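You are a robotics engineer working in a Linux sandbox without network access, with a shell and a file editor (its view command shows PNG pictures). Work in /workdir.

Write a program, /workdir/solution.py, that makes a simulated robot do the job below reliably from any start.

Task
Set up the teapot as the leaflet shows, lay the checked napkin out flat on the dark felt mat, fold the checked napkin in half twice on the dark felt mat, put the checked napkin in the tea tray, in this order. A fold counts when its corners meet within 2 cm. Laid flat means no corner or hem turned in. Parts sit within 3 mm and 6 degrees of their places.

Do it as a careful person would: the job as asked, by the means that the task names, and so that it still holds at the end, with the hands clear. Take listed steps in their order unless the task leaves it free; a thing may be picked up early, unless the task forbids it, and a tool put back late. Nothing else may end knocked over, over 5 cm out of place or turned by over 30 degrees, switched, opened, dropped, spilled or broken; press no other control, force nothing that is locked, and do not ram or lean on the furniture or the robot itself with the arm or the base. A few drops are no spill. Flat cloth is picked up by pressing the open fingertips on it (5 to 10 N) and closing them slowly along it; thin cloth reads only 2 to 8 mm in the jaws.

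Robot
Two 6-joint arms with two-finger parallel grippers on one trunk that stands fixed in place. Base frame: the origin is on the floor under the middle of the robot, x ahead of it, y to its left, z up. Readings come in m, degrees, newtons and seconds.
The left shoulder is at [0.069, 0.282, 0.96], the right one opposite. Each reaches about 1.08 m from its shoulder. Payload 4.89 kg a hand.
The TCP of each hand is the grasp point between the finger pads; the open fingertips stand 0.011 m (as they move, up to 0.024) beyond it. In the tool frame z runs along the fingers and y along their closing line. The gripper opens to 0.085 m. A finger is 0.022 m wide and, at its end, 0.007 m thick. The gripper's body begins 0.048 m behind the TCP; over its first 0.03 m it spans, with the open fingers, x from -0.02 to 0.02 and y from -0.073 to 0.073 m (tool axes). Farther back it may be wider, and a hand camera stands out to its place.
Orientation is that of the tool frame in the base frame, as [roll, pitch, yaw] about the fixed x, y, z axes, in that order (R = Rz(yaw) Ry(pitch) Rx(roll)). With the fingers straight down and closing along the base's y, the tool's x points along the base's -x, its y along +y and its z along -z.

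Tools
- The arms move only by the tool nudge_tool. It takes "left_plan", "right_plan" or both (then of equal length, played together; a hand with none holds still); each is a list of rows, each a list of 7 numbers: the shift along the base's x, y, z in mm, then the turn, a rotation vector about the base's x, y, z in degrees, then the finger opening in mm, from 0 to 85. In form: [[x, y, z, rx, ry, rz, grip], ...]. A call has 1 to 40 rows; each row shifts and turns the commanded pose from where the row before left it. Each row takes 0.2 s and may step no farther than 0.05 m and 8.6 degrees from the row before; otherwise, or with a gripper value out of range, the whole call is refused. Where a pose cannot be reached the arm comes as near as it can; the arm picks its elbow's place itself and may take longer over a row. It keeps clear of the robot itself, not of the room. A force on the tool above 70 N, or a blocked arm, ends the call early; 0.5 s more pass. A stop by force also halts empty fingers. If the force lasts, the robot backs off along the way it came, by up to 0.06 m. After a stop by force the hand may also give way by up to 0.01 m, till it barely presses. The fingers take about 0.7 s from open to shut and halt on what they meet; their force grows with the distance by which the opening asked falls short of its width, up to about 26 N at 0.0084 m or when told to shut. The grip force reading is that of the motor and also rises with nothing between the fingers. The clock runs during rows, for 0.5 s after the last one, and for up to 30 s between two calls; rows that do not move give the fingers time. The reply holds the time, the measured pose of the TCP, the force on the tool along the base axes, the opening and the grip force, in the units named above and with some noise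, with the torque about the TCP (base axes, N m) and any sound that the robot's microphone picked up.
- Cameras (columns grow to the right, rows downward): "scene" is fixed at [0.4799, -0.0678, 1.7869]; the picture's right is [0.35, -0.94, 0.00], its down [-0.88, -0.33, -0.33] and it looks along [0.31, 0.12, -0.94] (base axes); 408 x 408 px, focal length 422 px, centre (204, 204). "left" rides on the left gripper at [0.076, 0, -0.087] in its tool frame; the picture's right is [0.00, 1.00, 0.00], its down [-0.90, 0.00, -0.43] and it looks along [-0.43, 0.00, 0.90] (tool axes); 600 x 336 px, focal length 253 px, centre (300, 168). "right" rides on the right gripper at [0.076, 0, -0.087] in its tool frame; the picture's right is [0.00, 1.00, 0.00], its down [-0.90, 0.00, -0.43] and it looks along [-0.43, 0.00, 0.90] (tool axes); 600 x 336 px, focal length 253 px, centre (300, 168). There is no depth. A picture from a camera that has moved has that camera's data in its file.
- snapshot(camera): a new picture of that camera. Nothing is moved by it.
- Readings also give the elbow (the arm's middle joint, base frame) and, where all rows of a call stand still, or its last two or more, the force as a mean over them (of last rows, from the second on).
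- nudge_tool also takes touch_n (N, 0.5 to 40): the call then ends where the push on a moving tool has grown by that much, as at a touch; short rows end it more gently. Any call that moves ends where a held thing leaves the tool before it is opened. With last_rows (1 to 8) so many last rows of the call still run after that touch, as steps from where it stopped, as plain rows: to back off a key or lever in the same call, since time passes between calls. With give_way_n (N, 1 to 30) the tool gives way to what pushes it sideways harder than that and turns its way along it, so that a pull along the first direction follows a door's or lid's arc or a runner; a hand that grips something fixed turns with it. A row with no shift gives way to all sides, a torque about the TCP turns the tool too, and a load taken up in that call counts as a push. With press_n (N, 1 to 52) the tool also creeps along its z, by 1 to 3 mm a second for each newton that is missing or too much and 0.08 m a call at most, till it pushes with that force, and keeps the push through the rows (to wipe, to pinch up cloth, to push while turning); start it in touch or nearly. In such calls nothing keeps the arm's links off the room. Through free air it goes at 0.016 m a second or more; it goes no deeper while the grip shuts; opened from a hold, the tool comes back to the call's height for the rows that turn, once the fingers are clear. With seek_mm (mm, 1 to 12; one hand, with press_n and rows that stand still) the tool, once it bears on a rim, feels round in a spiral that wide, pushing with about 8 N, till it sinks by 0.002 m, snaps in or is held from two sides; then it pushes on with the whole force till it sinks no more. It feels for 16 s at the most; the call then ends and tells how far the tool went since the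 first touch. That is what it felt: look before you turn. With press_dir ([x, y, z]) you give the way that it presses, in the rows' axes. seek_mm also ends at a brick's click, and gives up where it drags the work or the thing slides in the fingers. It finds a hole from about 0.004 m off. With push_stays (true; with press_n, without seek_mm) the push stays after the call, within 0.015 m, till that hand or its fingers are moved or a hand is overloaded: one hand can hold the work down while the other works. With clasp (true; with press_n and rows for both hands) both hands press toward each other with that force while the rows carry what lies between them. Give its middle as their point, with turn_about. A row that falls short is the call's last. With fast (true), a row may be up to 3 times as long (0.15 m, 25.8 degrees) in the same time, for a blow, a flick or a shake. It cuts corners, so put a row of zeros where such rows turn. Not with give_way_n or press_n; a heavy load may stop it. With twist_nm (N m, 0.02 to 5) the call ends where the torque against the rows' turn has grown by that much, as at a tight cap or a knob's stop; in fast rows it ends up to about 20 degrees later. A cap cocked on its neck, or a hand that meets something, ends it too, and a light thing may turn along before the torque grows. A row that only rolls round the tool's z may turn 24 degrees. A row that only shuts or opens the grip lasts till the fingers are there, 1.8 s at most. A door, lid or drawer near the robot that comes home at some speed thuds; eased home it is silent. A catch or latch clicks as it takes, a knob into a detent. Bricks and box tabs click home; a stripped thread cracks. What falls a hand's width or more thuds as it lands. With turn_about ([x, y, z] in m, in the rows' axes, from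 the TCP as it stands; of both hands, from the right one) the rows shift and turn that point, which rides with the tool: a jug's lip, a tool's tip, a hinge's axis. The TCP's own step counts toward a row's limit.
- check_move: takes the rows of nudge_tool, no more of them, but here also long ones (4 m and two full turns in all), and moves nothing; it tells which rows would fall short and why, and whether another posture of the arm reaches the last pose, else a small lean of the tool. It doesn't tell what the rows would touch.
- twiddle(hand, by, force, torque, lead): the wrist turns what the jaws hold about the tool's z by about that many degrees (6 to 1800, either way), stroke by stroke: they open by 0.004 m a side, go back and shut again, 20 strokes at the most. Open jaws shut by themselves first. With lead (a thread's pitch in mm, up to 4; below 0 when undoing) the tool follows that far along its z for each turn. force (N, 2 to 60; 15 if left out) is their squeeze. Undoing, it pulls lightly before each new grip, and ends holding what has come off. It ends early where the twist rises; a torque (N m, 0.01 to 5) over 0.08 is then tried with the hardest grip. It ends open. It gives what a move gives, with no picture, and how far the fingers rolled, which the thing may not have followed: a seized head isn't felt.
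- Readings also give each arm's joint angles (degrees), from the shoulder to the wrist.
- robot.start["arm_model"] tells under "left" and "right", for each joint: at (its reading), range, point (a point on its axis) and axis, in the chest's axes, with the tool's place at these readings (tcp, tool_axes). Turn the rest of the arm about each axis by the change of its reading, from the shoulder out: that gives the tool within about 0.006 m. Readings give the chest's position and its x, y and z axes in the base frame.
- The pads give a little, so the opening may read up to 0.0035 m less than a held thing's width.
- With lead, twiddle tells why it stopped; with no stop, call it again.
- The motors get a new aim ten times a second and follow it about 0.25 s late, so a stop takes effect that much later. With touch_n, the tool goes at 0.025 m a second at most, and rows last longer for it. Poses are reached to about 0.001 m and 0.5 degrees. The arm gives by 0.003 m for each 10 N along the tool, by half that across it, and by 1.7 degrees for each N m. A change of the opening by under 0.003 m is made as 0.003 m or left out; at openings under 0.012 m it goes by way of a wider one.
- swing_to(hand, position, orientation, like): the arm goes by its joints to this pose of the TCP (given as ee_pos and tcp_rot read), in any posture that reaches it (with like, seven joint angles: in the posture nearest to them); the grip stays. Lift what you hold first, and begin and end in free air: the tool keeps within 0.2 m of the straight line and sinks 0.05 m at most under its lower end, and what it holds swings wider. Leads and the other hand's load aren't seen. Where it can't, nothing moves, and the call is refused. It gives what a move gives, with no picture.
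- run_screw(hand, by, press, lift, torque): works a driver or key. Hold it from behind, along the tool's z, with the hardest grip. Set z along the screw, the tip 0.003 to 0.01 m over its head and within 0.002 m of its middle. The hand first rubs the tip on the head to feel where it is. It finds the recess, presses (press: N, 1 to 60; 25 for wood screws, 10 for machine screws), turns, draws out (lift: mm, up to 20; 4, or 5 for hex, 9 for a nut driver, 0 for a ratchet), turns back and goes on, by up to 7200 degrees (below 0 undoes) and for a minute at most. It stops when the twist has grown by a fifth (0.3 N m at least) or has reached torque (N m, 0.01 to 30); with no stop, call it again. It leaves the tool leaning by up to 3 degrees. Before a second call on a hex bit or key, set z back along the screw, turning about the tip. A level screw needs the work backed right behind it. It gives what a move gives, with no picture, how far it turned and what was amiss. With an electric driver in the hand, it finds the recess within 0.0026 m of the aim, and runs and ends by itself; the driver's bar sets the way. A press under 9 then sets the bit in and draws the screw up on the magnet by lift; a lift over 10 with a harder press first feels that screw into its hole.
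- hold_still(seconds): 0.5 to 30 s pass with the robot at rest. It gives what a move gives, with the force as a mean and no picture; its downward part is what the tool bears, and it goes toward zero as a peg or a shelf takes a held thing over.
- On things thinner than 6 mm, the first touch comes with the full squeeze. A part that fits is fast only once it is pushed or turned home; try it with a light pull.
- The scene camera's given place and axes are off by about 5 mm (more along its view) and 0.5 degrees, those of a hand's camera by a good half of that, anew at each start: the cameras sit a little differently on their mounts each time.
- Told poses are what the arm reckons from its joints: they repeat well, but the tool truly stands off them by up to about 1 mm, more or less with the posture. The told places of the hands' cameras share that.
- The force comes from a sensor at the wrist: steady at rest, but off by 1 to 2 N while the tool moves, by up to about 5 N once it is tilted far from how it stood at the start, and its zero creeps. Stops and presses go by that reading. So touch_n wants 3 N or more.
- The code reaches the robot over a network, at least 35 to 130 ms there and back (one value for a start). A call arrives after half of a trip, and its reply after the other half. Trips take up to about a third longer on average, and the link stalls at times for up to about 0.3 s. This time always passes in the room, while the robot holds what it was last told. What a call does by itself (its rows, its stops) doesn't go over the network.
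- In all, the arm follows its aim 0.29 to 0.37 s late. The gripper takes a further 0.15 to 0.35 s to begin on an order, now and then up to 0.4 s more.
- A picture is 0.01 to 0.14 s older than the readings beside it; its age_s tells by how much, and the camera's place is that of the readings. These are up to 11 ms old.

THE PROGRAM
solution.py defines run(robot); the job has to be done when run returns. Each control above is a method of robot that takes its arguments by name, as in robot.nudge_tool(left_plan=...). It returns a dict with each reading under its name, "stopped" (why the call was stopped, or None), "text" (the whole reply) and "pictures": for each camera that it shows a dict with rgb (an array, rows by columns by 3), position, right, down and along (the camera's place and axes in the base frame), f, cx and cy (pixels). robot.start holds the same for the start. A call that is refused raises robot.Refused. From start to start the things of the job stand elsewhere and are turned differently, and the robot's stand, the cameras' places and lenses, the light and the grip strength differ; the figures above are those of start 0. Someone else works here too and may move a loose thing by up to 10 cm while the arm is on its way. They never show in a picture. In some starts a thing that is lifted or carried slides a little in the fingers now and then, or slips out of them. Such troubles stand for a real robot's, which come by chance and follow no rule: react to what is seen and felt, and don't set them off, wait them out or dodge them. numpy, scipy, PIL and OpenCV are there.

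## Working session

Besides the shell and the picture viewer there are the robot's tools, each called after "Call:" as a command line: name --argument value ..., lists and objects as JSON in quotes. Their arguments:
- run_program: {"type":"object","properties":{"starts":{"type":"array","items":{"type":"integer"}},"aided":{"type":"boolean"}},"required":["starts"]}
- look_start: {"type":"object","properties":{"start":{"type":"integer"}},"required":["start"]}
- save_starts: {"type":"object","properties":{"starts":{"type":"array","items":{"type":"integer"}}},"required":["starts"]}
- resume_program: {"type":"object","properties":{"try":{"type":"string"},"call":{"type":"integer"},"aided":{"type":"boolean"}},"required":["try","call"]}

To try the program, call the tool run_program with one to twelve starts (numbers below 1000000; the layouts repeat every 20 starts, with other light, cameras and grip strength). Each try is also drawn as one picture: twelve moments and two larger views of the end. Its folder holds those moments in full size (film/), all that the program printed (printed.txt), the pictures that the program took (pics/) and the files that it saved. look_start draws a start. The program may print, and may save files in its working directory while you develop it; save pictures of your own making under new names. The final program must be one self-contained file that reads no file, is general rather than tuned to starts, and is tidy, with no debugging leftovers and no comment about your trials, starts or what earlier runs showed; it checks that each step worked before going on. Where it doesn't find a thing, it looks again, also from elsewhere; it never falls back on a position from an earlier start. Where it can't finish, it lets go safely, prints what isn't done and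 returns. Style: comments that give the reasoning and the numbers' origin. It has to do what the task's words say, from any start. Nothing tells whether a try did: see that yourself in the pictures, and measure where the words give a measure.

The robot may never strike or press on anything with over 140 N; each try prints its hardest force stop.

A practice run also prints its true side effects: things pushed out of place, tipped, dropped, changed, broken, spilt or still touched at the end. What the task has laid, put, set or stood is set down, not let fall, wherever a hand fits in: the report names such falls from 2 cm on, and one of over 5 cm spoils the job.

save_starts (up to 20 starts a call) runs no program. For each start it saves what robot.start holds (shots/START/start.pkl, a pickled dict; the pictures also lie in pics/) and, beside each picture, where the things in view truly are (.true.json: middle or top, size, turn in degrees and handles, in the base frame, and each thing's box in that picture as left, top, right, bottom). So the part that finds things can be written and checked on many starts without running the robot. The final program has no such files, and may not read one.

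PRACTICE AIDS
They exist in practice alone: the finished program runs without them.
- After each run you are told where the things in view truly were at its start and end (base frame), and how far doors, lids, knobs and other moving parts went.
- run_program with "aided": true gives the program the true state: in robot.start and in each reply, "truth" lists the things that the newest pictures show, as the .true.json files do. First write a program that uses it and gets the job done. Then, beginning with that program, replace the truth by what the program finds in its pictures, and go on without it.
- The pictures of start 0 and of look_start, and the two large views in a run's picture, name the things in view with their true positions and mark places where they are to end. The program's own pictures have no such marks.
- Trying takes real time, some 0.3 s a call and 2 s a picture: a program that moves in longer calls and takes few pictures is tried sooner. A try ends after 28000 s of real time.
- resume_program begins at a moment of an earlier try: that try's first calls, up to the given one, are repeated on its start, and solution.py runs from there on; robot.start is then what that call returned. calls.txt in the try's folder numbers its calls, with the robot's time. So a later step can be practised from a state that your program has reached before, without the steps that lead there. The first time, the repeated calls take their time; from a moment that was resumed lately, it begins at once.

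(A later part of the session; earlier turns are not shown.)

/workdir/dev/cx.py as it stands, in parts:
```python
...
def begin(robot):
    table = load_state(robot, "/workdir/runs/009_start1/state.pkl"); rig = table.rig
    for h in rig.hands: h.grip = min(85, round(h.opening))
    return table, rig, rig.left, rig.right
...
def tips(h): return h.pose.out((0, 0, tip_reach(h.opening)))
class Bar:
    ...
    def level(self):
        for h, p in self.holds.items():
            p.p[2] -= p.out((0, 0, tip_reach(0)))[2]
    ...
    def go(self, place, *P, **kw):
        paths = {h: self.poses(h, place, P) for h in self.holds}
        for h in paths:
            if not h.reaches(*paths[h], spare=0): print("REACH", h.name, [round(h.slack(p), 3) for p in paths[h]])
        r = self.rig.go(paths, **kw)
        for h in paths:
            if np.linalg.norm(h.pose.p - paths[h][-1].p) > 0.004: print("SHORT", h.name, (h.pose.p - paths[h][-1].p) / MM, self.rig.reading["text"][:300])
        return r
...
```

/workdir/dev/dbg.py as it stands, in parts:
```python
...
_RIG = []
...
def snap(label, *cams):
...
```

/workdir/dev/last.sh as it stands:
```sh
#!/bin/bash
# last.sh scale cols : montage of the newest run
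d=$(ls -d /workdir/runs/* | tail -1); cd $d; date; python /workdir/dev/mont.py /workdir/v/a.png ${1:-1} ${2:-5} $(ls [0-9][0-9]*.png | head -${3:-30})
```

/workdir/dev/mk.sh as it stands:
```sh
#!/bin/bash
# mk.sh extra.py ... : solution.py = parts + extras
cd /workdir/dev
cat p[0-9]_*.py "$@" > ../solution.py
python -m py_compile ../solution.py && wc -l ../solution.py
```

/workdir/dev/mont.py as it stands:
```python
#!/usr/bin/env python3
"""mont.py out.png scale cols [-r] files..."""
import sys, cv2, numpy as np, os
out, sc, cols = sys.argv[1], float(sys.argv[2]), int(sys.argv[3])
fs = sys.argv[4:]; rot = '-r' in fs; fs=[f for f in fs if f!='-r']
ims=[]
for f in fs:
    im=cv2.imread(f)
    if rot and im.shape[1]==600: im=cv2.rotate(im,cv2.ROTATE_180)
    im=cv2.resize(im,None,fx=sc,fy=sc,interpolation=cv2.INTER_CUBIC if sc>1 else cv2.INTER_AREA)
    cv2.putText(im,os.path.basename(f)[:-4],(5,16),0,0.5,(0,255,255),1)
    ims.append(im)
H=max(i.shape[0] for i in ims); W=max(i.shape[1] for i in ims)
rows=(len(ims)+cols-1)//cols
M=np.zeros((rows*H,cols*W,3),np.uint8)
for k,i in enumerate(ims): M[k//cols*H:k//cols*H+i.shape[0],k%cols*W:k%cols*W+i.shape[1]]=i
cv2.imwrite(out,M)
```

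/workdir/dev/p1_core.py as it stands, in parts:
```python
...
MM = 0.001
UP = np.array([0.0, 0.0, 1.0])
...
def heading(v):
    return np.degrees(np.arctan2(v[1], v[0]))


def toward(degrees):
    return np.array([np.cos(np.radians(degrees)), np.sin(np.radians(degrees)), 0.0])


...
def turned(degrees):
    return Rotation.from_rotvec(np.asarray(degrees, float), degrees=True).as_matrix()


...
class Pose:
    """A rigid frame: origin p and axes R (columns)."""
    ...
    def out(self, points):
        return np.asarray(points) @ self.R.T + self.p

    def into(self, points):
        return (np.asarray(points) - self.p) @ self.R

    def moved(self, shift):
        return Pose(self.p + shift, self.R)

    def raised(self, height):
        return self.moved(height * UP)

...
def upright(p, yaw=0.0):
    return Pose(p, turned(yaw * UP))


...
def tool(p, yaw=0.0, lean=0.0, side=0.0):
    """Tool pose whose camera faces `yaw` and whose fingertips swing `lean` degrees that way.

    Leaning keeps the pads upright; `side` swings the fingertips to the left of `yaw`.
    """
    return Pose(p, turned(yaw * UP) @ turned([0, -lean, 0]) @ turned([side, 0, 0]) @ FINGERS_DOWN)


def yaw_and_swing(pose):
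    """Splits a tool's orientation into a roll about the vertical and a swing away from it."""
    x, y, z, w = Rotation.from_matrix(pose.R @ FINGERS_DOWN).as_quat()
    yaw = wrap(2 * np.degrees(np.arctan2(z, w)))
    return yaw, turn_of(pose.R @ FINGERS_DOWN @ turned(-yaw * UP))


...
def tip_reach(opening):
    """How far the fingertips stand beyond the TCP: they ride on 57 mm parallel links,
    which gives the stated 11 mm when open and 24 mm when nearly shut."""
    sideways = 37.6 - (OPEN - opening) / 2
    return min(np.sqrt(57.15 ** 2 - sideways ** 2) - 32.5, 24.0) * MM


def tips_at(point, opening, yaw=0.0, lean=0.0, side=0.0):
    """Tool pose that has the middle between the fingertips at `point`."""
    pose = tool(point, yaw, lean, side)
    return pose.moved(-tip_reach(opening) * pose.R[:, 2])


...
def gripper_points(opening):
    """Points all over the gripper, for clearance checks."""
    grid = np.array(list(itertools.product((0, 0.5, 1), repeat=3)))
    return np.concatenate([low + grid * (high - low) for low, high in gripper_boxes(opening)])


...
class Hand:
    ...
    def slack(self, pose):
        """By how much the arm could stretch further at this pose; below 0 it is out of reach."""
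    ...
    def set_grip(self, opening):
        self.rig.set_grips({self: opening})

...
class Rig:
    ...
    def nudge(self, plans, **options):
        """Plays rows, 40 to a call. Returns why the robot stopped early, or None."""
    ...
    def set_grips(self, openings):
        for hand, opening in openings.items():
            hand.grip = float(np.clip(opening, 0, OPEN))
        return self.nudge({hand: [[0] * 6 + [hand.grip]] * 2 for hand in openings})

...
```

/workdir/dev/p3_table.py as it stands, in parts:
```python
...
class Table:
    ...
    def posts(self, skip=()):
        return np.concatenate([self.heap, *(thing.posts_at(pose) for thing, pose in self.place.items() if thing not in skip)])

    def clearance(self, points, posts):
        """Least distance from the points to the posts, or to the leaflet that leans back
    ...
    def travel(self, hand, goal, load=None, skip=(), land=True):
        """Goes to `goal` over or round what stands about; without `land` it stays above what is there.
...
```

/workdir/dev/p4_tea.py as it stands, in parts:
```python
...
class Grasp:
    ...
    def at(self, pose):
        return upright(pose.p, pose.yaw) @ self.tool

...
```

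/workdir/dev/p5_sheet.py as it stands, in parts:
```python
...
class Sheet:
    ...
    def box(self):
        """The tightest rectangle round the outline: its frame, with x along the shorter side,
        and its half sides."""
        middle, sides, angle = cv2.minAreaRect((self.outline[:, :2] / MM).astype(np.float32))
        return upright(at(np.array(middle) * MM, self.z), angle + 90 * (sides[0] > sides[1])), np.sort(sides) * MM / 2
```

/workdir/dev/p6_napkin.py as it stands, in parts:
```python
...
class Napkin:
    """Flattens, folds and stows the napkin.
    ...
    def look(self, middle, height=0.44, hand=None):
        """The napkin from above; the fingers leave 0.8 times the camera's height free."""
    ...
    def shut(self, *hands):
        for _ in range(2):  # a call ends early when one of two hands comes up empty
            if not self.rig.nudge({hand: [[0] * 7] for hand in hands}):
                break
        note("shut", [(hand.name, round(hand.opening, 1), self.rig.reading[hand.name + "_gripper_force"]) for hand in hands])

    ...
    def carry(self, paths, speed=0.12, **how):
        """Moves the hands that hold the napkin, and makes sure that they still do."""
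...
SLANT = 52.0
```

```bash
cd /workdir/dev; for f in c20 c21; do echo "== $f"; cat $f.py; done | cut -c1-220; cat ../runs/029_start1/printed.txt | cut -c1-250; ls ../runs/029_start1 ../runs/039_start1; cd ../runs/039_start1; python /workdir/dev/mont.py /workdir/v/a.png 1.3 3 03*.png 04*.png 05*.png 06*.png 07*.png 08*.png
```

```text
== c20
def run(robot):
    table, rig, L, R = begin(robot)
    t = nap(rig, "t0")
    def grip(x, z, tilt, opening=0): 
        Rm = turned([0, -tilt, 0]) @ tool((0, 0, 0), 90).R
        return Pose(np.array((x, -0.048, z)) - tip_reach(opening) * Rm[:, 2], Rm)
    R.set_grip(66)
    g = grip(0.68 + 0.033, table.level[R] + 0.040 * np.sin(np.radians(9)), 9, 66)
    R.go(g.raised(0.05), rest=1); R.go(g.raised(0.002), speed=0.1, rest=1); shot(rig, "right", "p0")
    ws = np.arange(66, 25, -4)
    rig.nudge({R: [[0] * 6 + [66]] * 4 + [[3, 0, 0, 0, 0, 0, 66]] * 3 + [[2, 0, 0, 0, 0, 0, w] for w in ws[1:]] + [[0] * 6 + [ws[-1]]] * 2}, press_n=2, press_dir=[0, 0, -1]); nap(rig, "p1", "right")
    rig.nudge({R: [[0, 0, 2, 0, 0, 0, ws[-1]], [0] * 6 + [20], [0] * 6 + [14], [0] * 7]}); R.grip = 0; st(rig, "shut"); nap(rig, "p2", "right"); print(tips(R))
    R.go(grip(tips(R)[0] - 0.01, 0.752, 9), grip(0.597, 0.75, 20), speed=0.06, rest=1); nap(rig, "p3", "right"); st(rig, "dragged")
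    R.set_grip(60); R.go(backed(R.pose, 0.05))
    t = nap(rig, "t1", "right"); print("spread", spread(t))
    g = grip(0.603, 0.743, 65)
    R.go(backed(g, 0.06).raised(0.04), backed(g, 0.05), rest=1); shot(rig, "right", "g0")
    R.go(g, touch_n=5); print(rig.reading["stopped"], (R.pose.p - g.p) / MM)
    rig.nudge({R: [[0] * 6 + [w] for w in np.arange(54, 12, -6)] + [[0] * 7]}); R.grip = 0; st(rig, "shut"); nap(rig, "g2", "right")
    R.go(grip(0.63, 0.8, 55), grip(0.69, 0.89, 40), speed=0.08, rest=1); nap(rig, "h1", "right"); st(rig, "up")
    tray = upright(at(table.place[TRAY].p, 0), 0)
    pair(table, tray, (0.03, 0.15, 0, 40), speed=0.1, rest=1, hands=[R])
    pair(table, tray, (0.03, 0.12, 0, 40), (-0.055, 0.035, 0, 45), (-0.09, 0.014, 0, 45), speed=0.1, rest=1, hands=[R]); st(rig, "down")
    slip_out(table, (R,))
    R.go(R.pose.raised(0.06))
    t = top_view(table, R, (0.77, -0.36), "t2", 0.17); print("spread", spread(t))
== c21
def run(robot):
    table, rig, L, R = begin(robot)
    r = shot(rig, "right", "t0"); t = truth_of(r)["checked napkin"]
    v = R.view(r["pictures"]["right"])
    m = (v.smooth[..., 0] > 150) & (v.smooth[..., 0] > v.smooth[..., 1] - 5)
    ys, xs = np.nonzero(m); P = v.on_level(np.c_[xs, ys], 0.747); P = P[np.linalg.norm(P[:, :2] - t["centre"][:2], axis=1) < 0.11]
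    way = toward(-45); corner = P[(P @ way).argmin()]; print("corner", corner)
    pinch(table, {R: (corner + 0.02 * way, -45, 0, O)}, span=66, press=4, name="p"); nap(rig, "p2", "right")
    R.go(R.pose.raised(0.2).moved(0.05 * way), speed=0.08, rest=1); st(rig, "up"); nap(rig, "h1", "right")
    end = at(table.place[TRAY].p + (-0.115, 0.05, 0), table.level[R] + 0.003)
    def g(s, z, lean): return tips_at(end + s * way + z * UP, 0, -45, lean)
    R.go(g(0.17, 0.2, 20), speed=0.1, rest=2); L.go(tool((0.62, -0.1, 0.9), -50, 60), rest=1); nap(rig, "l1", "left")
    R.go(g(0.17, 0.165, 30), g(0.05, 0.04, 30), g(0, 0.007, 30), speed=0.1, rest=1); st(rig, "down"); nap(rig, "h2", "right")
    rig.nudge({R: [[0] * 6 + [w] for w in np.arange(14, 51, 6)]}); R.grip = 50
    R.go(backed(R.pose, 0.06)); table.park(L)
    t = top_view(table, R, (0.77, -0.36), "t2", 0.17); print("spread", spread(t))
t0 {'centre': [0.806, -0.02, 0.744], 'top_z': 0.758, 'own_corners': [[0.955, 0.016, 0.744], [0.95, 0.015, 0.745], [0.733, -0.15, 0.758], [0.735, -0.153, 0.744]], 'lies_open': 0.52}
-52.469185402739775
off left [-0.2222  0.2068  0.516 ]
F [np.float64(-0.4)]
pinched w 2.0 16.0 gf 20.5 0.0 None t 554.8
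up w 2.0 16.0 gf 20.5 0.1 None t 556.4
l1 {'centre': [0.801, -0.011, 0.747], 'top_z': 0.778, 'own_corners': [[0.937, 0.024, 0.744], [0.932, 0.022, 0.745], [0.732, -0.126, 0.76], [0.735, -0.132, 0.744]], 'lies_open': 0.45}
off [ 0.1789 -0.0385  0.047 ]
clamped w 2.0 3.6 gf 20.8 3.7 None t 589.3
apart 0.10252083597224647
up w 2.0 3.6 gf 20.3 3.2 None t 591.7
h2 {'centre': [0.804, -0.015, 0.842], 'top_z': 0.918, 'own_corners': [[0.85, -0.049, 0.771], [0.853, -0.038, 0.78], [0.816, -0.076, 0.785], [0.833, -0.065, 0.77]], 'lies_open': 0.08}
down w 2.0 3.6 gf 20.8 3.8 None t 598.2
t1 {'centre': [0.761, -0.053, 0.746], 'top_z': 0.758, 'own_corners': [[0.831, -0.116, 0.745], [0.824, -0.113, 0.746], [0.821, -0.117, 0.744], [0.829, -0.116, 0.744]], 'lies_open': 0.28}
spread 0.010099504938362086
../runs/029_start1:
calls.txt
film
film.png
h2.pkl
h2.png
l1.pkl
l1.png
pal.pkl
pal.png
pbl.pkl
pbl.png
pics
printed.txt
q0.pkl
q0.png
qa.pkl
qa.png
qb.pkl
qb.png
s0.pkl
s0.png
s1.pkl
s1.png
s2.pkl
s2.png
solution.py
t0.pkl
t0.png
t1.pkl
t1.png

../runs/039_start1:
01look.pkl
01look.png
02close.pkl
02close.png
03pinched.png
04up.png
05down.png
06b.png
07b.png
08b.png
calls.txt
film
film.png
pics
printed.txt
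solution.py
```

View /workdir/v/a.png

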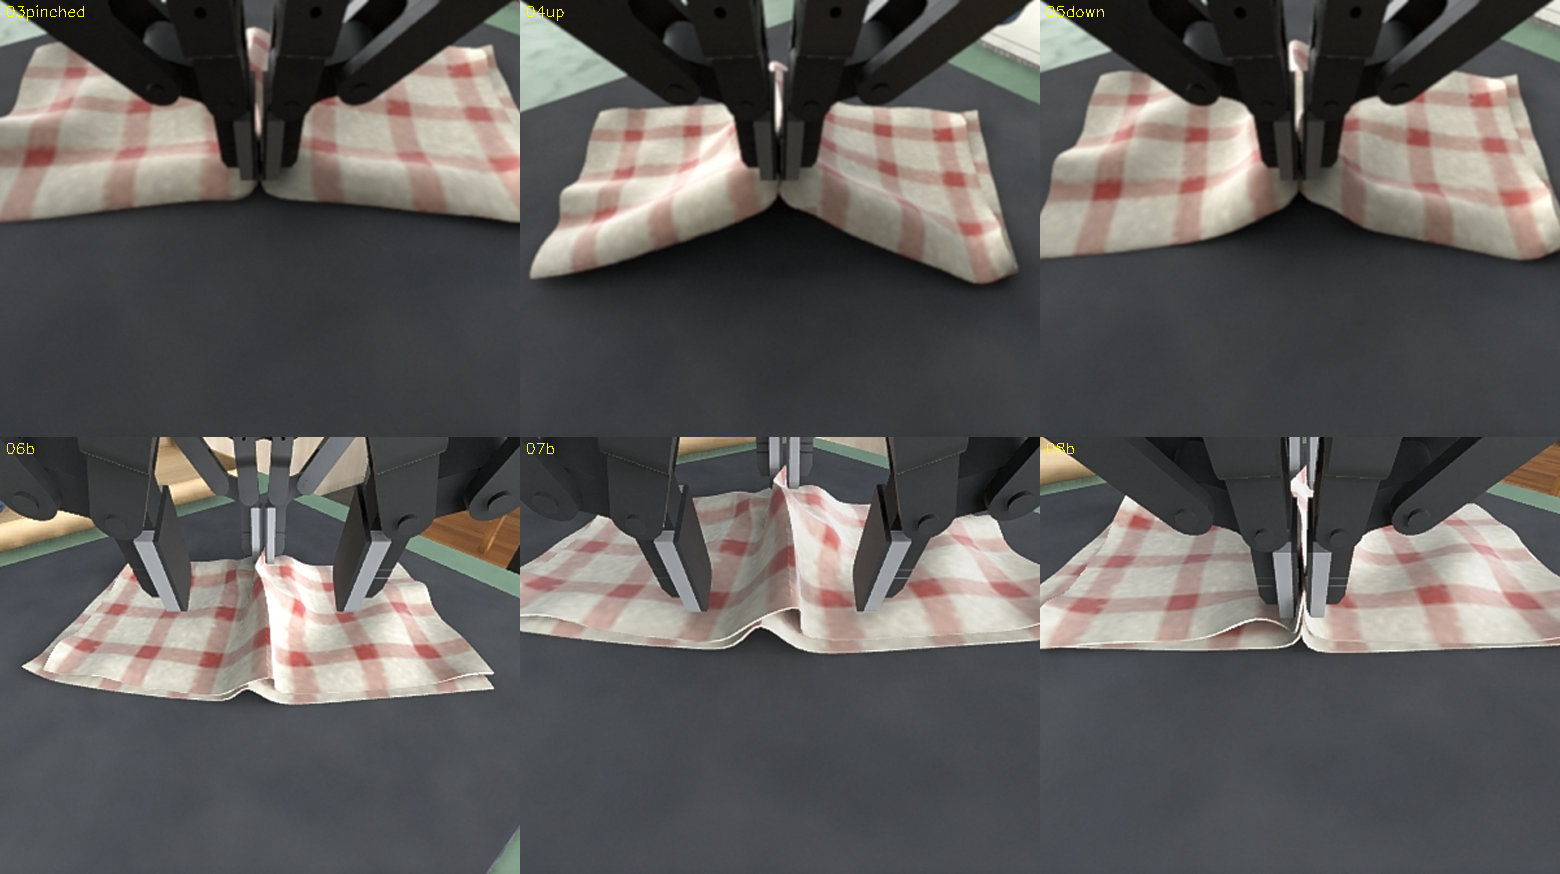

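```bash
cd /workdir/dev; sed -n 326,345p ../runs/039_start1/calls.txt; cat > c28.py <<'EOF'
def run(robot):
    table, rig, L, R = begin(robot)
    n = Napkin(table); _RIG[:] = [None, rig]
    R.grip = 0
    low = R.pose
    yaw = yaw_and_swing(low)[0]; across = toward(yaw); tip = tips(R)
    L.set_grip(85)
    eye = tips_at(at(tip + 0.25 * across, 0.80), 85, yaw - 180, 45)
    print(L.slack(eye), table.clearance(eye.out(gripper_points(85)), table.posts()))
    table.travel(L, eye.raised(0.05)); L.go(eye)
    try:
        snap("a", "left")
        for h, lean in ((0.03, 12), (0.03, 40), (0.06, 40), (0.09, 40), (0.12, 40), (0.06, 40), (0.03, 30), (0.015, 12)):
            n.carry({R: [tips_at(tip + h * UP, 0, yaw, lean)]}, speed=0.06); snap("h%d_%d" % (h * 1000, lean), "left")
    except (Stuck, Setback) as e:
        print("STUCK", e)
EOF
./mk.sh dbg.py cx.py c28.py
```

```text
326 575.1 s snapshot
327 576.2 s hold_still
328 577.1 s nudge_tool
329 578.2 s nudge_tool
330 578.3 s snapshot
331 580.9 s nudge_tool
332 580.9 s snapshot
333 582.7 s nudge_tool
334 583.8 s nudge_tool
335 585.3 s nudge_tool
336 590.8 s nudge_tool
337 591.9 s nudge_tool
338 597.6 s nudge_tool
339 597.7 s snapshot
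340 599.4 s nudge_tool
341 599.4 s snapshot
342 601.0 s nudge_tool
343 601.0 s snapshot
344 602.7 s nudge_tool
345 607.3 s nudge_tool
1982 ../solution.py
```

Call:
resume_program --try "039_start1" --call 338 --aided true

```text
start 1: the program ran to its end; ended at 620 s after 21 calls; force stops 0; side effects: wj napkin is still touched; picture: runs/041_start1/film.png
truly, at the start (base frame, m): tealight glass middle [0.716, -0.19, 0.749], turned 104.0 degrees; tealight middle [0.701, -0.1, 0.751], turned 128.0 degrees; warmer cross middle [0.724, 0.044, 0.75], turned -48.0 degrees; teapot middle [0.907, 0.044, 0.781], turned 112.0 degrees; tea infuser middle [0.791, -0.19, 0.773], turned -86.0 degrees; teapot lid middle [0.853, -0.113, 0.759], turned 176.0 degrees; checked napkin middle [0.797, 0.299, 0.758], its own corners [[0.742, 0.395, 0.757], [0.775, 0.283, 0.741], [0.828, 0.185, 0.741], [0.843, 0.395, 0.741]], 33% lying open; dark felt mat top [0.828, -0.03, 0.743], turned 180.0 degrees; tea tray top [0.843, -0.36, 0.746], turned 180.0 degrees; tea tray middle [0.843, -0.36, 0.752], turned -90.0 degrees
truly, at the end (base frame, m): tealight glass middle [0.97, -0.36, 0.758], turned 74.0 degrees; warmer cross middle [0.97, -0.361, 0.789], turned -90.0 degrees; teapot middle [0.97, -0.358, 0.834], turned -90.0 degrees; tea infuser middle [0.971, -0.359, 0.852], turned -100.0 degrees; teapot lid middle [0.972, -0.359, 0.891], turned 159.0 degrees; checked napkin middle [0.793, -0.033, 0.755], its own corners [[0.776, 0.013, 0.745], [0.751, 0.044, 0.744], [0.887, -0.07, 0.751], [0.868, -0.025, 0.744]], 24% lying open; dark felt mat top [0.828, -0.03, 0.743], turned 180.0 degrees; tea tray top [0.843, -0.36, 0.746], turned 180.0 degrees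; tea tray middle [0.843, -0.36, 0.752], turned -90.0 degrees; tea set leaflet middle [1.158, 0.004, 0.873], turned -95.0 degrees; tea warmer middle [0.971, -0.36, 0.768], turned -90.0 degrees
-0.09099106382270239 0.04582644015479742
01a t 606.1 open 0.48 K [[742, 112, 749], [749, 118, 744], [959, -57, 750], [952, -53, 748]] tips [[861, 192, 870], [787, -50, 750]] w [85.1, 2.0]
02h30_12 t 607.7 open 0.47 K [[745, 106, 748], [749, 112, 744], [955, -59, 750], [947, -53, 747]] tips [[861, 192, 870], [787, -50, 780]] w [85.1, 2.0]
03h30_40 t 609.4 open 0.46 K [[751, 103, 748], [749, 112, 744], [955, -59, 750], [941, -48, 745]] tips [[861, 191, 870], [788, -51, 779]] w [85.1, 2.0]
04h60_40 t 611.0 open 0.43 K [[763, 88, 747], [747, 107, 744], [946, -64, 750], [923, -36, 746]] tips [[861, 192, 870], [787, -50, 810]] w [85.1, 2.0]
05h90_40 t 612.6 open 0.34 K [[768, 60, 745], [746, 84, 744], [924, -69, 751], [896, -28, 745]] tips [[861, 192, 869], [787, -49, 839]] w [85.1, 2.0]
06h120_40 t 614.2 open 0.21 K [[775, 13, 745], [751, 44, 744], [886, -69, 751], [853, -16, 745]] tips [[861, 191, 869], [787, -50, 870]] w [85.1, 2.0]
07h60_40 t 616.3 open 0.22 K [[776, 13, 748], [751, 44, 744], [886, -69, 751], [860, -22, 744]] tips [[861, 192, 870], [788, -50, 809]] w [85.1, 2.0]
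08h30_30 t 617.9 open 0.23 K [[775, 13, 745], [751, 44, 744], [886, -69, 751], [865, -25, 744]] tips [[861, 192, 870], [787, -50, 780]] w [85.1, 2.0]
09h15_12 t 619.5 open 0.24 K [[776, 13, 745], [751, 44, 744], [887, -70, 751], [868, -25, 744]] tips [[861, 192, 870], [787, -50, 765]] w [85.1, 2.0]
```

```bash
/workdir/dev/last.sh 1.2 3
```

```text
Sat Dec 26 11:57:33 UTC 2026
```

View /workdir/v/a.png

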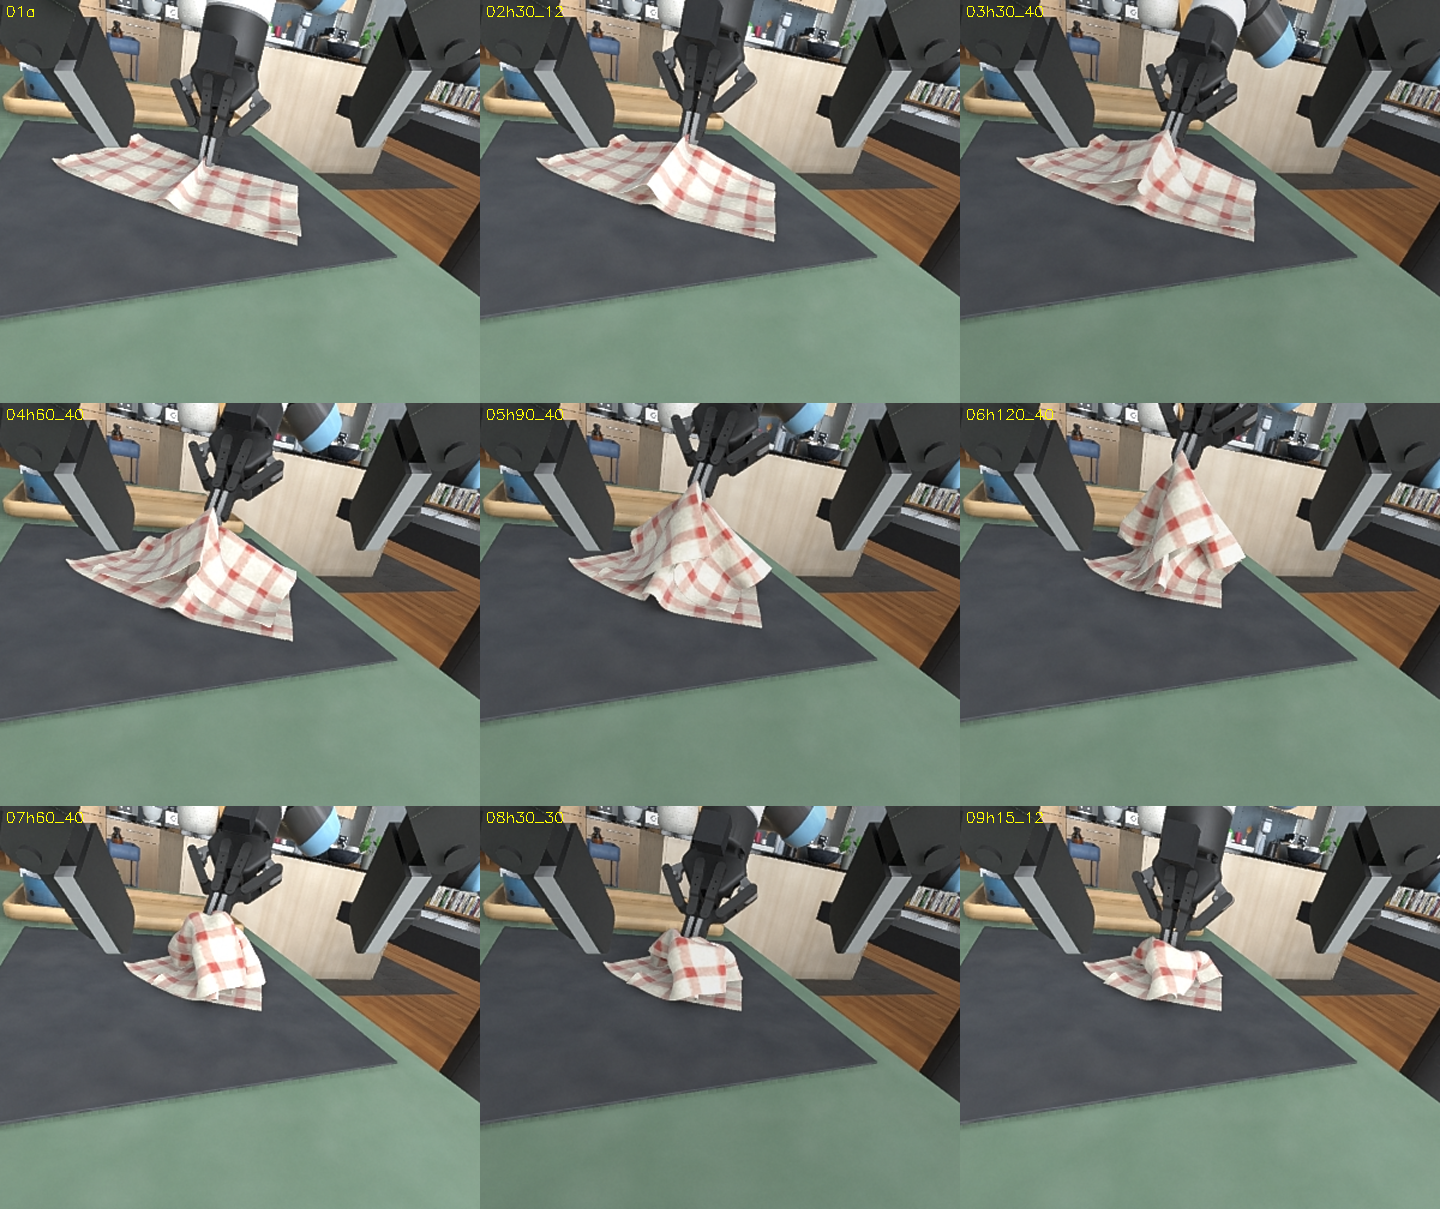

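```bash
cd /workdir/dev; cat > c29.py <<'EOF'
def edge_pinch(n, poses, way, span, press, end=17, up=2):
    rig = n.rig
    rig.go({hand: [pose.raised(0.05)] for hand, pose in poses.items()})
    rig.go({hand: [pose.raised(4 * MM)] for hand, pose in poses.items()}, speed=0.08, rest=1)
    rig.nudge({hand: [[0] * 6 + [span]] * 6 for hand in poses}, press_n=press, press_dir=[0, 0, -1])
    snap("pressed", "left", "right")
    widths = np.linspace(span, end, int((span - end) / 4) + 1)
    rig.nudge({hand: [[0] * 6 + [span]] * 2 + [[*way * (widths[0] - widths[1]) / 2, 0, 0, 0, w] for w in widths[1:]] + [[0] * 6 + [end]] * 3 for hand in poses}, press_n=press, press_dir=[0, 0, -1])
    for hand in poses: hand.grip = end
    snap("swept", "left", "right")
    rig.nudge({hand: [[0, 0, up, 0, 0, 0, end], [0] * 6 + [end]] for hand in poses})
    for hand in poses: hand.grip = 0
    n.shut(*poses)
    snap("shut", "left", "right")
def run(robot):
    table, rig, L, R = begin(robot)
    n = Napkin(table); _RIG[:] = [None, rig]
    try:
        sheet = n.look(n.mat.p + (-0.015, 0.02, 0), 0.36)
        frame, half = sheet.box()
        across = frame.R[:, 0] * np.sign(frame.R[:, 0] @ toward(SLANT))
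        way = toward(heading(across) - 90)
        F = upright(frame.p, heading(way))
        q = F.into(sheet.outline)
        span, tilt = 42, 7
        def pose(hand, x, y, h, tilt, opening):
            R_ = turned(-tilt * across) @ tool((0, 0, 0), heading(-hand.side * across), 6).R
            return Pose(at(F.out((x, y, 0)), table.level[hand] + h) - tip_reach(opening) * R_[:, 2], R_)
        poses, ys, ends = {}, {}, {}
        for hand in n.hands:
            y = hand.side * 0.05
            strip = q[np.abs(q[:, 1] - y) < 0.011, 0]
            ends[hand] = strip.min(), np.median(strip[strip > 0]); ys[hand] = y
            poses[hand] = pose(hand, strip.min() + (span / 2 - 5) * MM, y, 0.004, tilt, span)
            print(hand.name, ends[hand], hand.slack(poses[hand]))
        rig.set_grips({hand: span for hand in n.hands})
        for hand in n.hands: table.travel(hand, poses[hand].raised(0.08).moved(hand.side * 0.02 * across))
        edge_pinch(n, poses, way, span, 5)
        x0 = {hand: F.into(tips(hand))[0] for hand in n.hands}
        n.carry({hand: [pose(hand, x0[hand] + 0.01, ys[hand], 0.035, tilt, 0)] for hand in n.hands}, speed=0.06)
        snap("up", "left", "right")
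        def leg(*stops):
            n.carry({hand: [pose(hand, -x0[hand] * s + dx, ys[hand], h, t, 0) for s, dx, h, t in stops] for hand in n.hands}, speed=0.08)
        leg((-0.55, 0, 0.075, 15), (0, 0, 0.09, 30)); snap("top", "left")
        leg((0.55, 0, 0.07, 40), (1, 0, 0.025, 45), (1, 0, 0.016, 45)); snap("down", "left", "right")
        for hand in n.hands: hand.grip = 16
        rig.go({hand: [hand.pose.raised(4 * MM)] for hand in n.hands}, rest=4); snap("open", "left")
        rig.go({hand: [hand.pose.moved(0.015 * way + 0.02 * UP), hand.pose.moved(0.03 * way + 0.06 * UP)] for hand in n.hands}, speed=0.05)
        snap("off", "left")
        sheet = n.look(F.out((0.07, 0, 0)), 0.3)
    except (Stuck, Setback) as e:
        print("STUCK", e)
EOF
./mk.sh dbg.py cx.py c29.py
```

```text
2018 ../solution.py
```

Call:
resume_program --try "038_start1" --call 326 --aided true

```text
start 1: the program ran to its end; ended at 600 s after 20 calls; force stops 0; side effects: none; picture: runs/042_start1/film.png
truly, at the start (base frame, m): tealight glass middle [0.716, -0.19, 0.749], turned 104.0 degrees; tealight middle [0.701, -0.1, 0.751], turned 128.0 degrees; warmer cross middle [0.724, 0.044, 0.75], turned -48.0 degrees; teapot middle [0.907, 0.044, 0.781], turned 112.0 degrees; tea infuser middle [0.791, -0.19, 0.773], turned -86.0 degrees; teapot lid middle [0.853, -0.113, 0.759], turned 176.0 degrees; checked napkin middle [0.797, 0.299, 0.758], its own corners [[0.742, 0.395, 0.757], [0.775, 0.283, 0.741], [0.828, 0.185, 0.741], [0.843, 0.395, 0.741]], 33% lying open; dark felt mat top [0.828, -0.03, 0.743], turned 180.0 degrees; tea tray top [0.843, -0.36, 0.746], turned 180.0 degrees; tea tray middle [0.843, -0.36, 0.752], turned -90.0 degrees
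truly, at the end (base frame, m): tealight glass middle [0.97, -0.36, 0.758], turned 74.0 degrees; warmer cross middle [0.97, -0.361, 0.789], turned -90.0 degrees; teapot middle [0.97, -0.358, 0.834], turned -90.0 degrees; tea infuser middle [0.971, -0.359, 0.852], turned -100.0 degrees; teapot lid middle [0.972, -0.359, 0.891], turned 159.0 degrees; checked napkin middle [0.823, -0.009, 0.746], its own corners [[0.765, 0.117, 0.744], [0.766, 0.117, 0.744], [0.967, -0.047, 0.751], [0.964, -0.042, 0.748]], 49% lying open; dark felt mat top [0.828, -0.03, 0.743], turned 180.0 degrees; tea tray top [0.843, -0.36, 0.746], turned 180.0 degrees; tea set leaflet middle [1.158, 0.004, 0.873], turned -95.0 degrees; tea tray middle [0.843, -0.36, 0.752], turned -90.0 degrees
01look t 578.2 open 0.52 top 0.762 K [[747, 129, 747], [754, 127, 744], [968, -47, 751], [964, -42, 748]] near 8.0 all 283.0
left (np.float64(-0.14378210056292803), np.float64(0.14159048804128344)) 0.19586432099609796
right (np.float64(-0.13968276708514035), np.float64(0.1371437910857803)) 0.189795421486868
02pressed t 591.6 open 0.52 K [[747, 129, 747], [754, 127, 744], [968, -47, 751], [964, -42, 748]] tips [[749, 109, 746], [691, 27, 747]] w [42.3, 42.0]
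04swept t 595.3 open 0.49 K [[763, 117, 744], [764, 119, 743], [967, -47, 751], [964, -42, 748]] tips [[758, 101, 745], [700, 20, 746]] w [16.0, 14.8]
shut [('left', 0.0, 17.0), ('right', 0.0, 17.1)]
06shut t 598.3 open 0.49 K [[770, 113, 744], [769, 115, 743], [967, -47, 751], [964, -42, 748]] tips [[759, 101, 745], [701, 19, 747]] w [0.0, 0.0]
lost None [0.0, 0.0]
STUCK the napkin slipped
```

```bash
/workdir/dev/last.sh 1 4
```

```text
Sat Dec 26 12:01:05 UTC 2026
```

View /workdir/v/a.png

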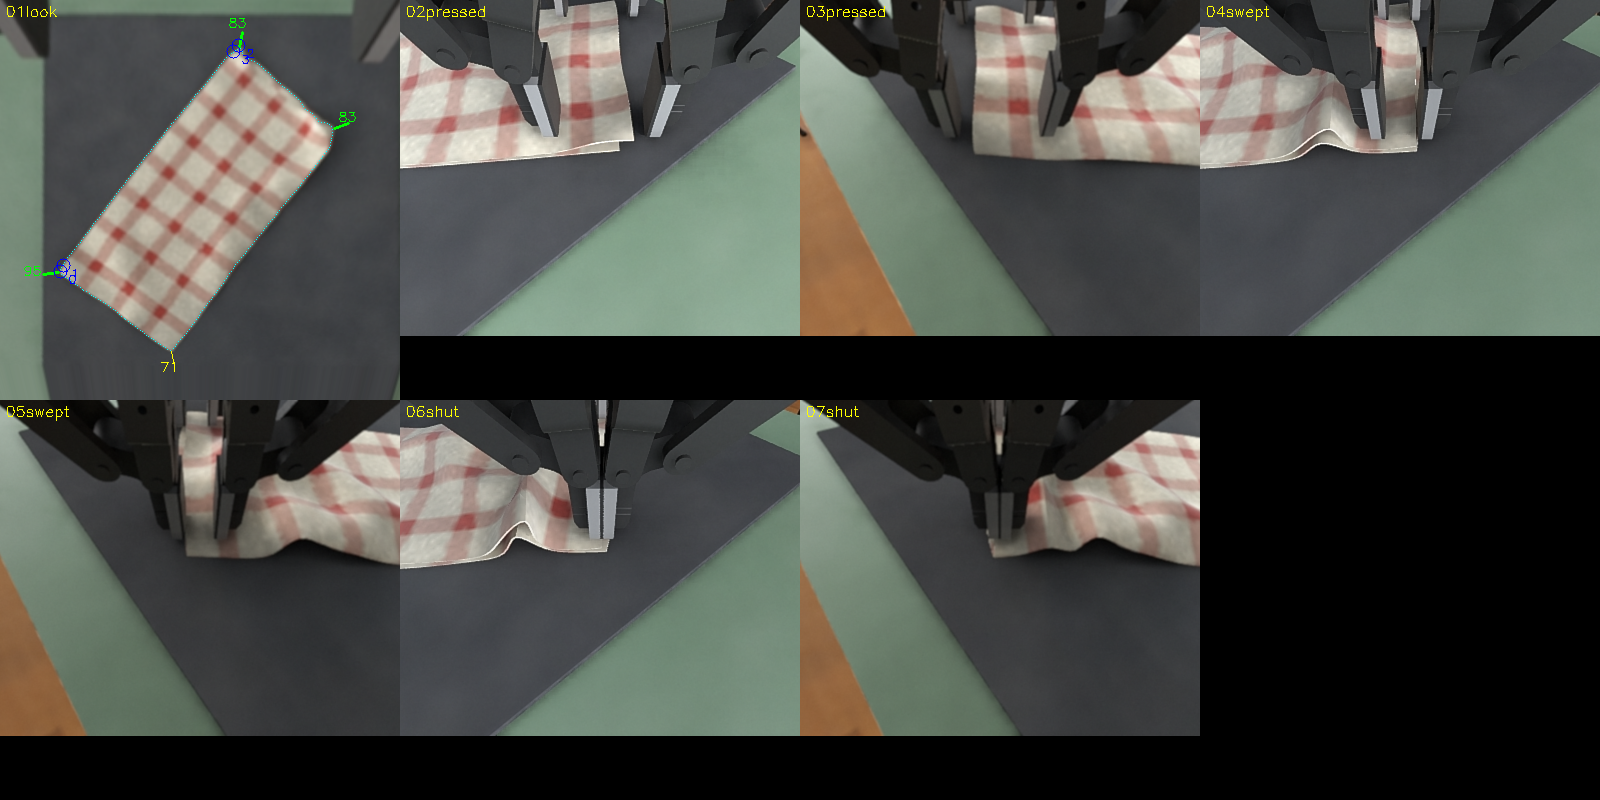

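```bash
cd /workdir/dev; sed -i 's/span, tilt = 42, 7/span, tilt = 44, 2.5/; s/edge_pinch(n, poses, way, span, 5)/edge_pinch(n, poses, way, span, 7)/; s/snap("pressed", "left", "right")/snap("pressed", "left", "right"); [state(h) for h in poses]/; s/    snap("swept", "left", "right")/    snap("swept", "left", "right"); [state(h) for h in poses]/' c29.py; ./mk.sh dbg.py cx.py c29.py
```

```text
2018 ../solution.py
```

Call:
resume_program --try "038_start1" --call 326 --aided true

```text
start 1: the program ran to its end; ended at 622 s after 35 calls; force stops 0; side effects: none; picture: runs/043_start1/film.png
truly, at the start (base frame, m): tealight glass middle [0.716, -0.19, 0.749], turned 104.0 degrees; tealight middle [0.701, -0.1, 0.751], turned 128.0 degrees; warmer cross middle [0.724, 0.044, 0.75], turned -48.0 degrees; teapot middle [0.907, 0.044, 0.781], turned 112.0 degrees; tea infuser middle [0.791, -0.19, 0.773], turned -86.0 degrees; teapot lid middle [0.853, -0.113, 0.759], turned 176.0 degrees; checked napkin middle [0.797, 0.299, 0.758], its own corners [[0.742, 0.395, 0.757], [0.775, 0.283, 0.741], [0.828, 0.185, 0.741], [0.843, 0.395, 0.741]], 33% lying open; dark felt mat top [0.828, -0.03, 0.743], turned 180.0 degrees; tea tray top [0.843, -0.36, 0.746], turned 180.0 degrees; tea tray middle [0.843, -0.36, 0.752], turned -90.0 degrees
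truly, at the end (base frame, m): tealight glass middle [0.97, -0.36, 0.758], turned 74.0 degrees; tealight middle [0.97, -0.36, 0.764], turned 105.0 degrees; warmer cross middle [0.97, -0.361, 0.789], turned -90.0 degrees; teapot middle [0.97, -0.358, 0.834], turned -90.0 degrees; checked napkin middle [0.879, -0.057, 0.749], its own corners [[0.936, -0.024, 0.749], [0.817, -0.032, 0.757], [0.969, -0.046, 0.75], [0.966, -0.034, 0.745]], 24% lying open; dark felt mat top [0.828, -0.03, 0.743], turned 180.0 degrees; tea tray top [0.843, -0.36, 0.746], turned 180.0 degrees; tea set leaflet middle [1.158, 0.004, 0.873], turned -95.0 degrees; tea tray middle [0.843, -0.36, 0.752], turned -90.0 degrees; tea warmer middle [0.971, -0.36, 0.768], turned -90.0 degrees
01look t 578.2 open 0.52 top 0.762 K [[747, 129, 747], [754, 127, 744], [968, -47, 751], [964, -42, 748]] near 8.0 all 283.0
left (np.float64(-0.14378210056292803), np.float64(0.14159048804128344)) 0.17442263454856277
right (np.float64(-0.13968276708514035), np.float64(0.1371437910857803)) 0.18392907112994783
02pressed t 591.5 open 0.52 K [[747, 130, 746], [754, 127, 744], [968, -47, 751], [964, -42, 748]] tips [[750, 107, 745], [692, 27, 745]] w [44.5, 44.5]
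 left p [0.7504 0.1098 0.7663] F [-1.0, 0.2, 7.0] T [0.09, 0.12, 0.02] w 44.5 gf 0.4 None t 591.5
 right p [0.6895 0.0252 0.7673] F [0.0, -0.7, 6.3] T [-0.03, 0.32, 0.06] w 44.5 gf 0.8 None t 591.5
04swept t 595.2 open 0.5 K [[758, 107, 768], [765, 117, 743], [967, -47, 751], [963, -35, 744]] tips [[761, 99, 745], [702, 20, 745]] w [17.1, 15.7]
 left p [0.7613 0.102  0.7687] F [0.2, -1.1, 6.3] T [0.03, -0.11, 0.0] w 17.1 gf 0.0 None t 595.2
 right p [0.7001 0.0182 0.7691] F [-2.4, 2.2, 7.2] T [0.02, 0.11, 0.0] w 15.7 gf 0.9 None t 595.2
shut [('left', 3.1, 3.0), ('right', 3.9, 2.2)]
06shut t 602.2 open 0.48 K [[762, 100, 770], [766, 116, 743], [967, -47, 751], [963, -34, 744]] tips [[760, 99, 745], [703, 18, 746]] w [3.1, 3.9]
08up t 603.8 open 0.49 K [[768, 95, 802], [755, 117, 744], [967, -47, 751], [963, -35, 744]] tips [[768, 93, 776], [710, 11, 774]] w [1.7, 2.0]
10top t 606.3 open 0.35 K [[841, 38, 855], [748, 28, 744], [967, -47, 751], [963, -34, 744]] tips [[850, 30, 832], [788, -48, 831]] w [1.7, 2.0]
11down t 609.0 open 0.24 K [[926, -27, 778], [817, -24, 754], [969, -46, 743], [966, -34, 745]] tips [[939, -39, 759], [874, -115, 758]] w [1.7, 2.0]
13open t 610.9 open 0.24 K [[923, -22, 779], [817, -24, 756], [968, -46, 751], [965, -35, 745]] tips [[939, -39, 762], [874, -115, 762]] w [15.7, 16.0]
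14off t 613.1 open 0.24 K [[936, -24, 749], [817, -32, 757], [969, -46, 750], [966, -34, 745]] tips [[963, -57, 822], [899, -133, 822]] w [15.7, 16.0]
15look t 621.9 open 0.24 top 0.773 K [[936, -24, 749], [817, -32, 757], [969, -46, 750], [966, -34, 745]] near 120.0 all 153.0
```

```bash
/workdir/dev/last.sh 1 4
```

```text
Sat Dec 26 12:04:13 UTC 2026
```

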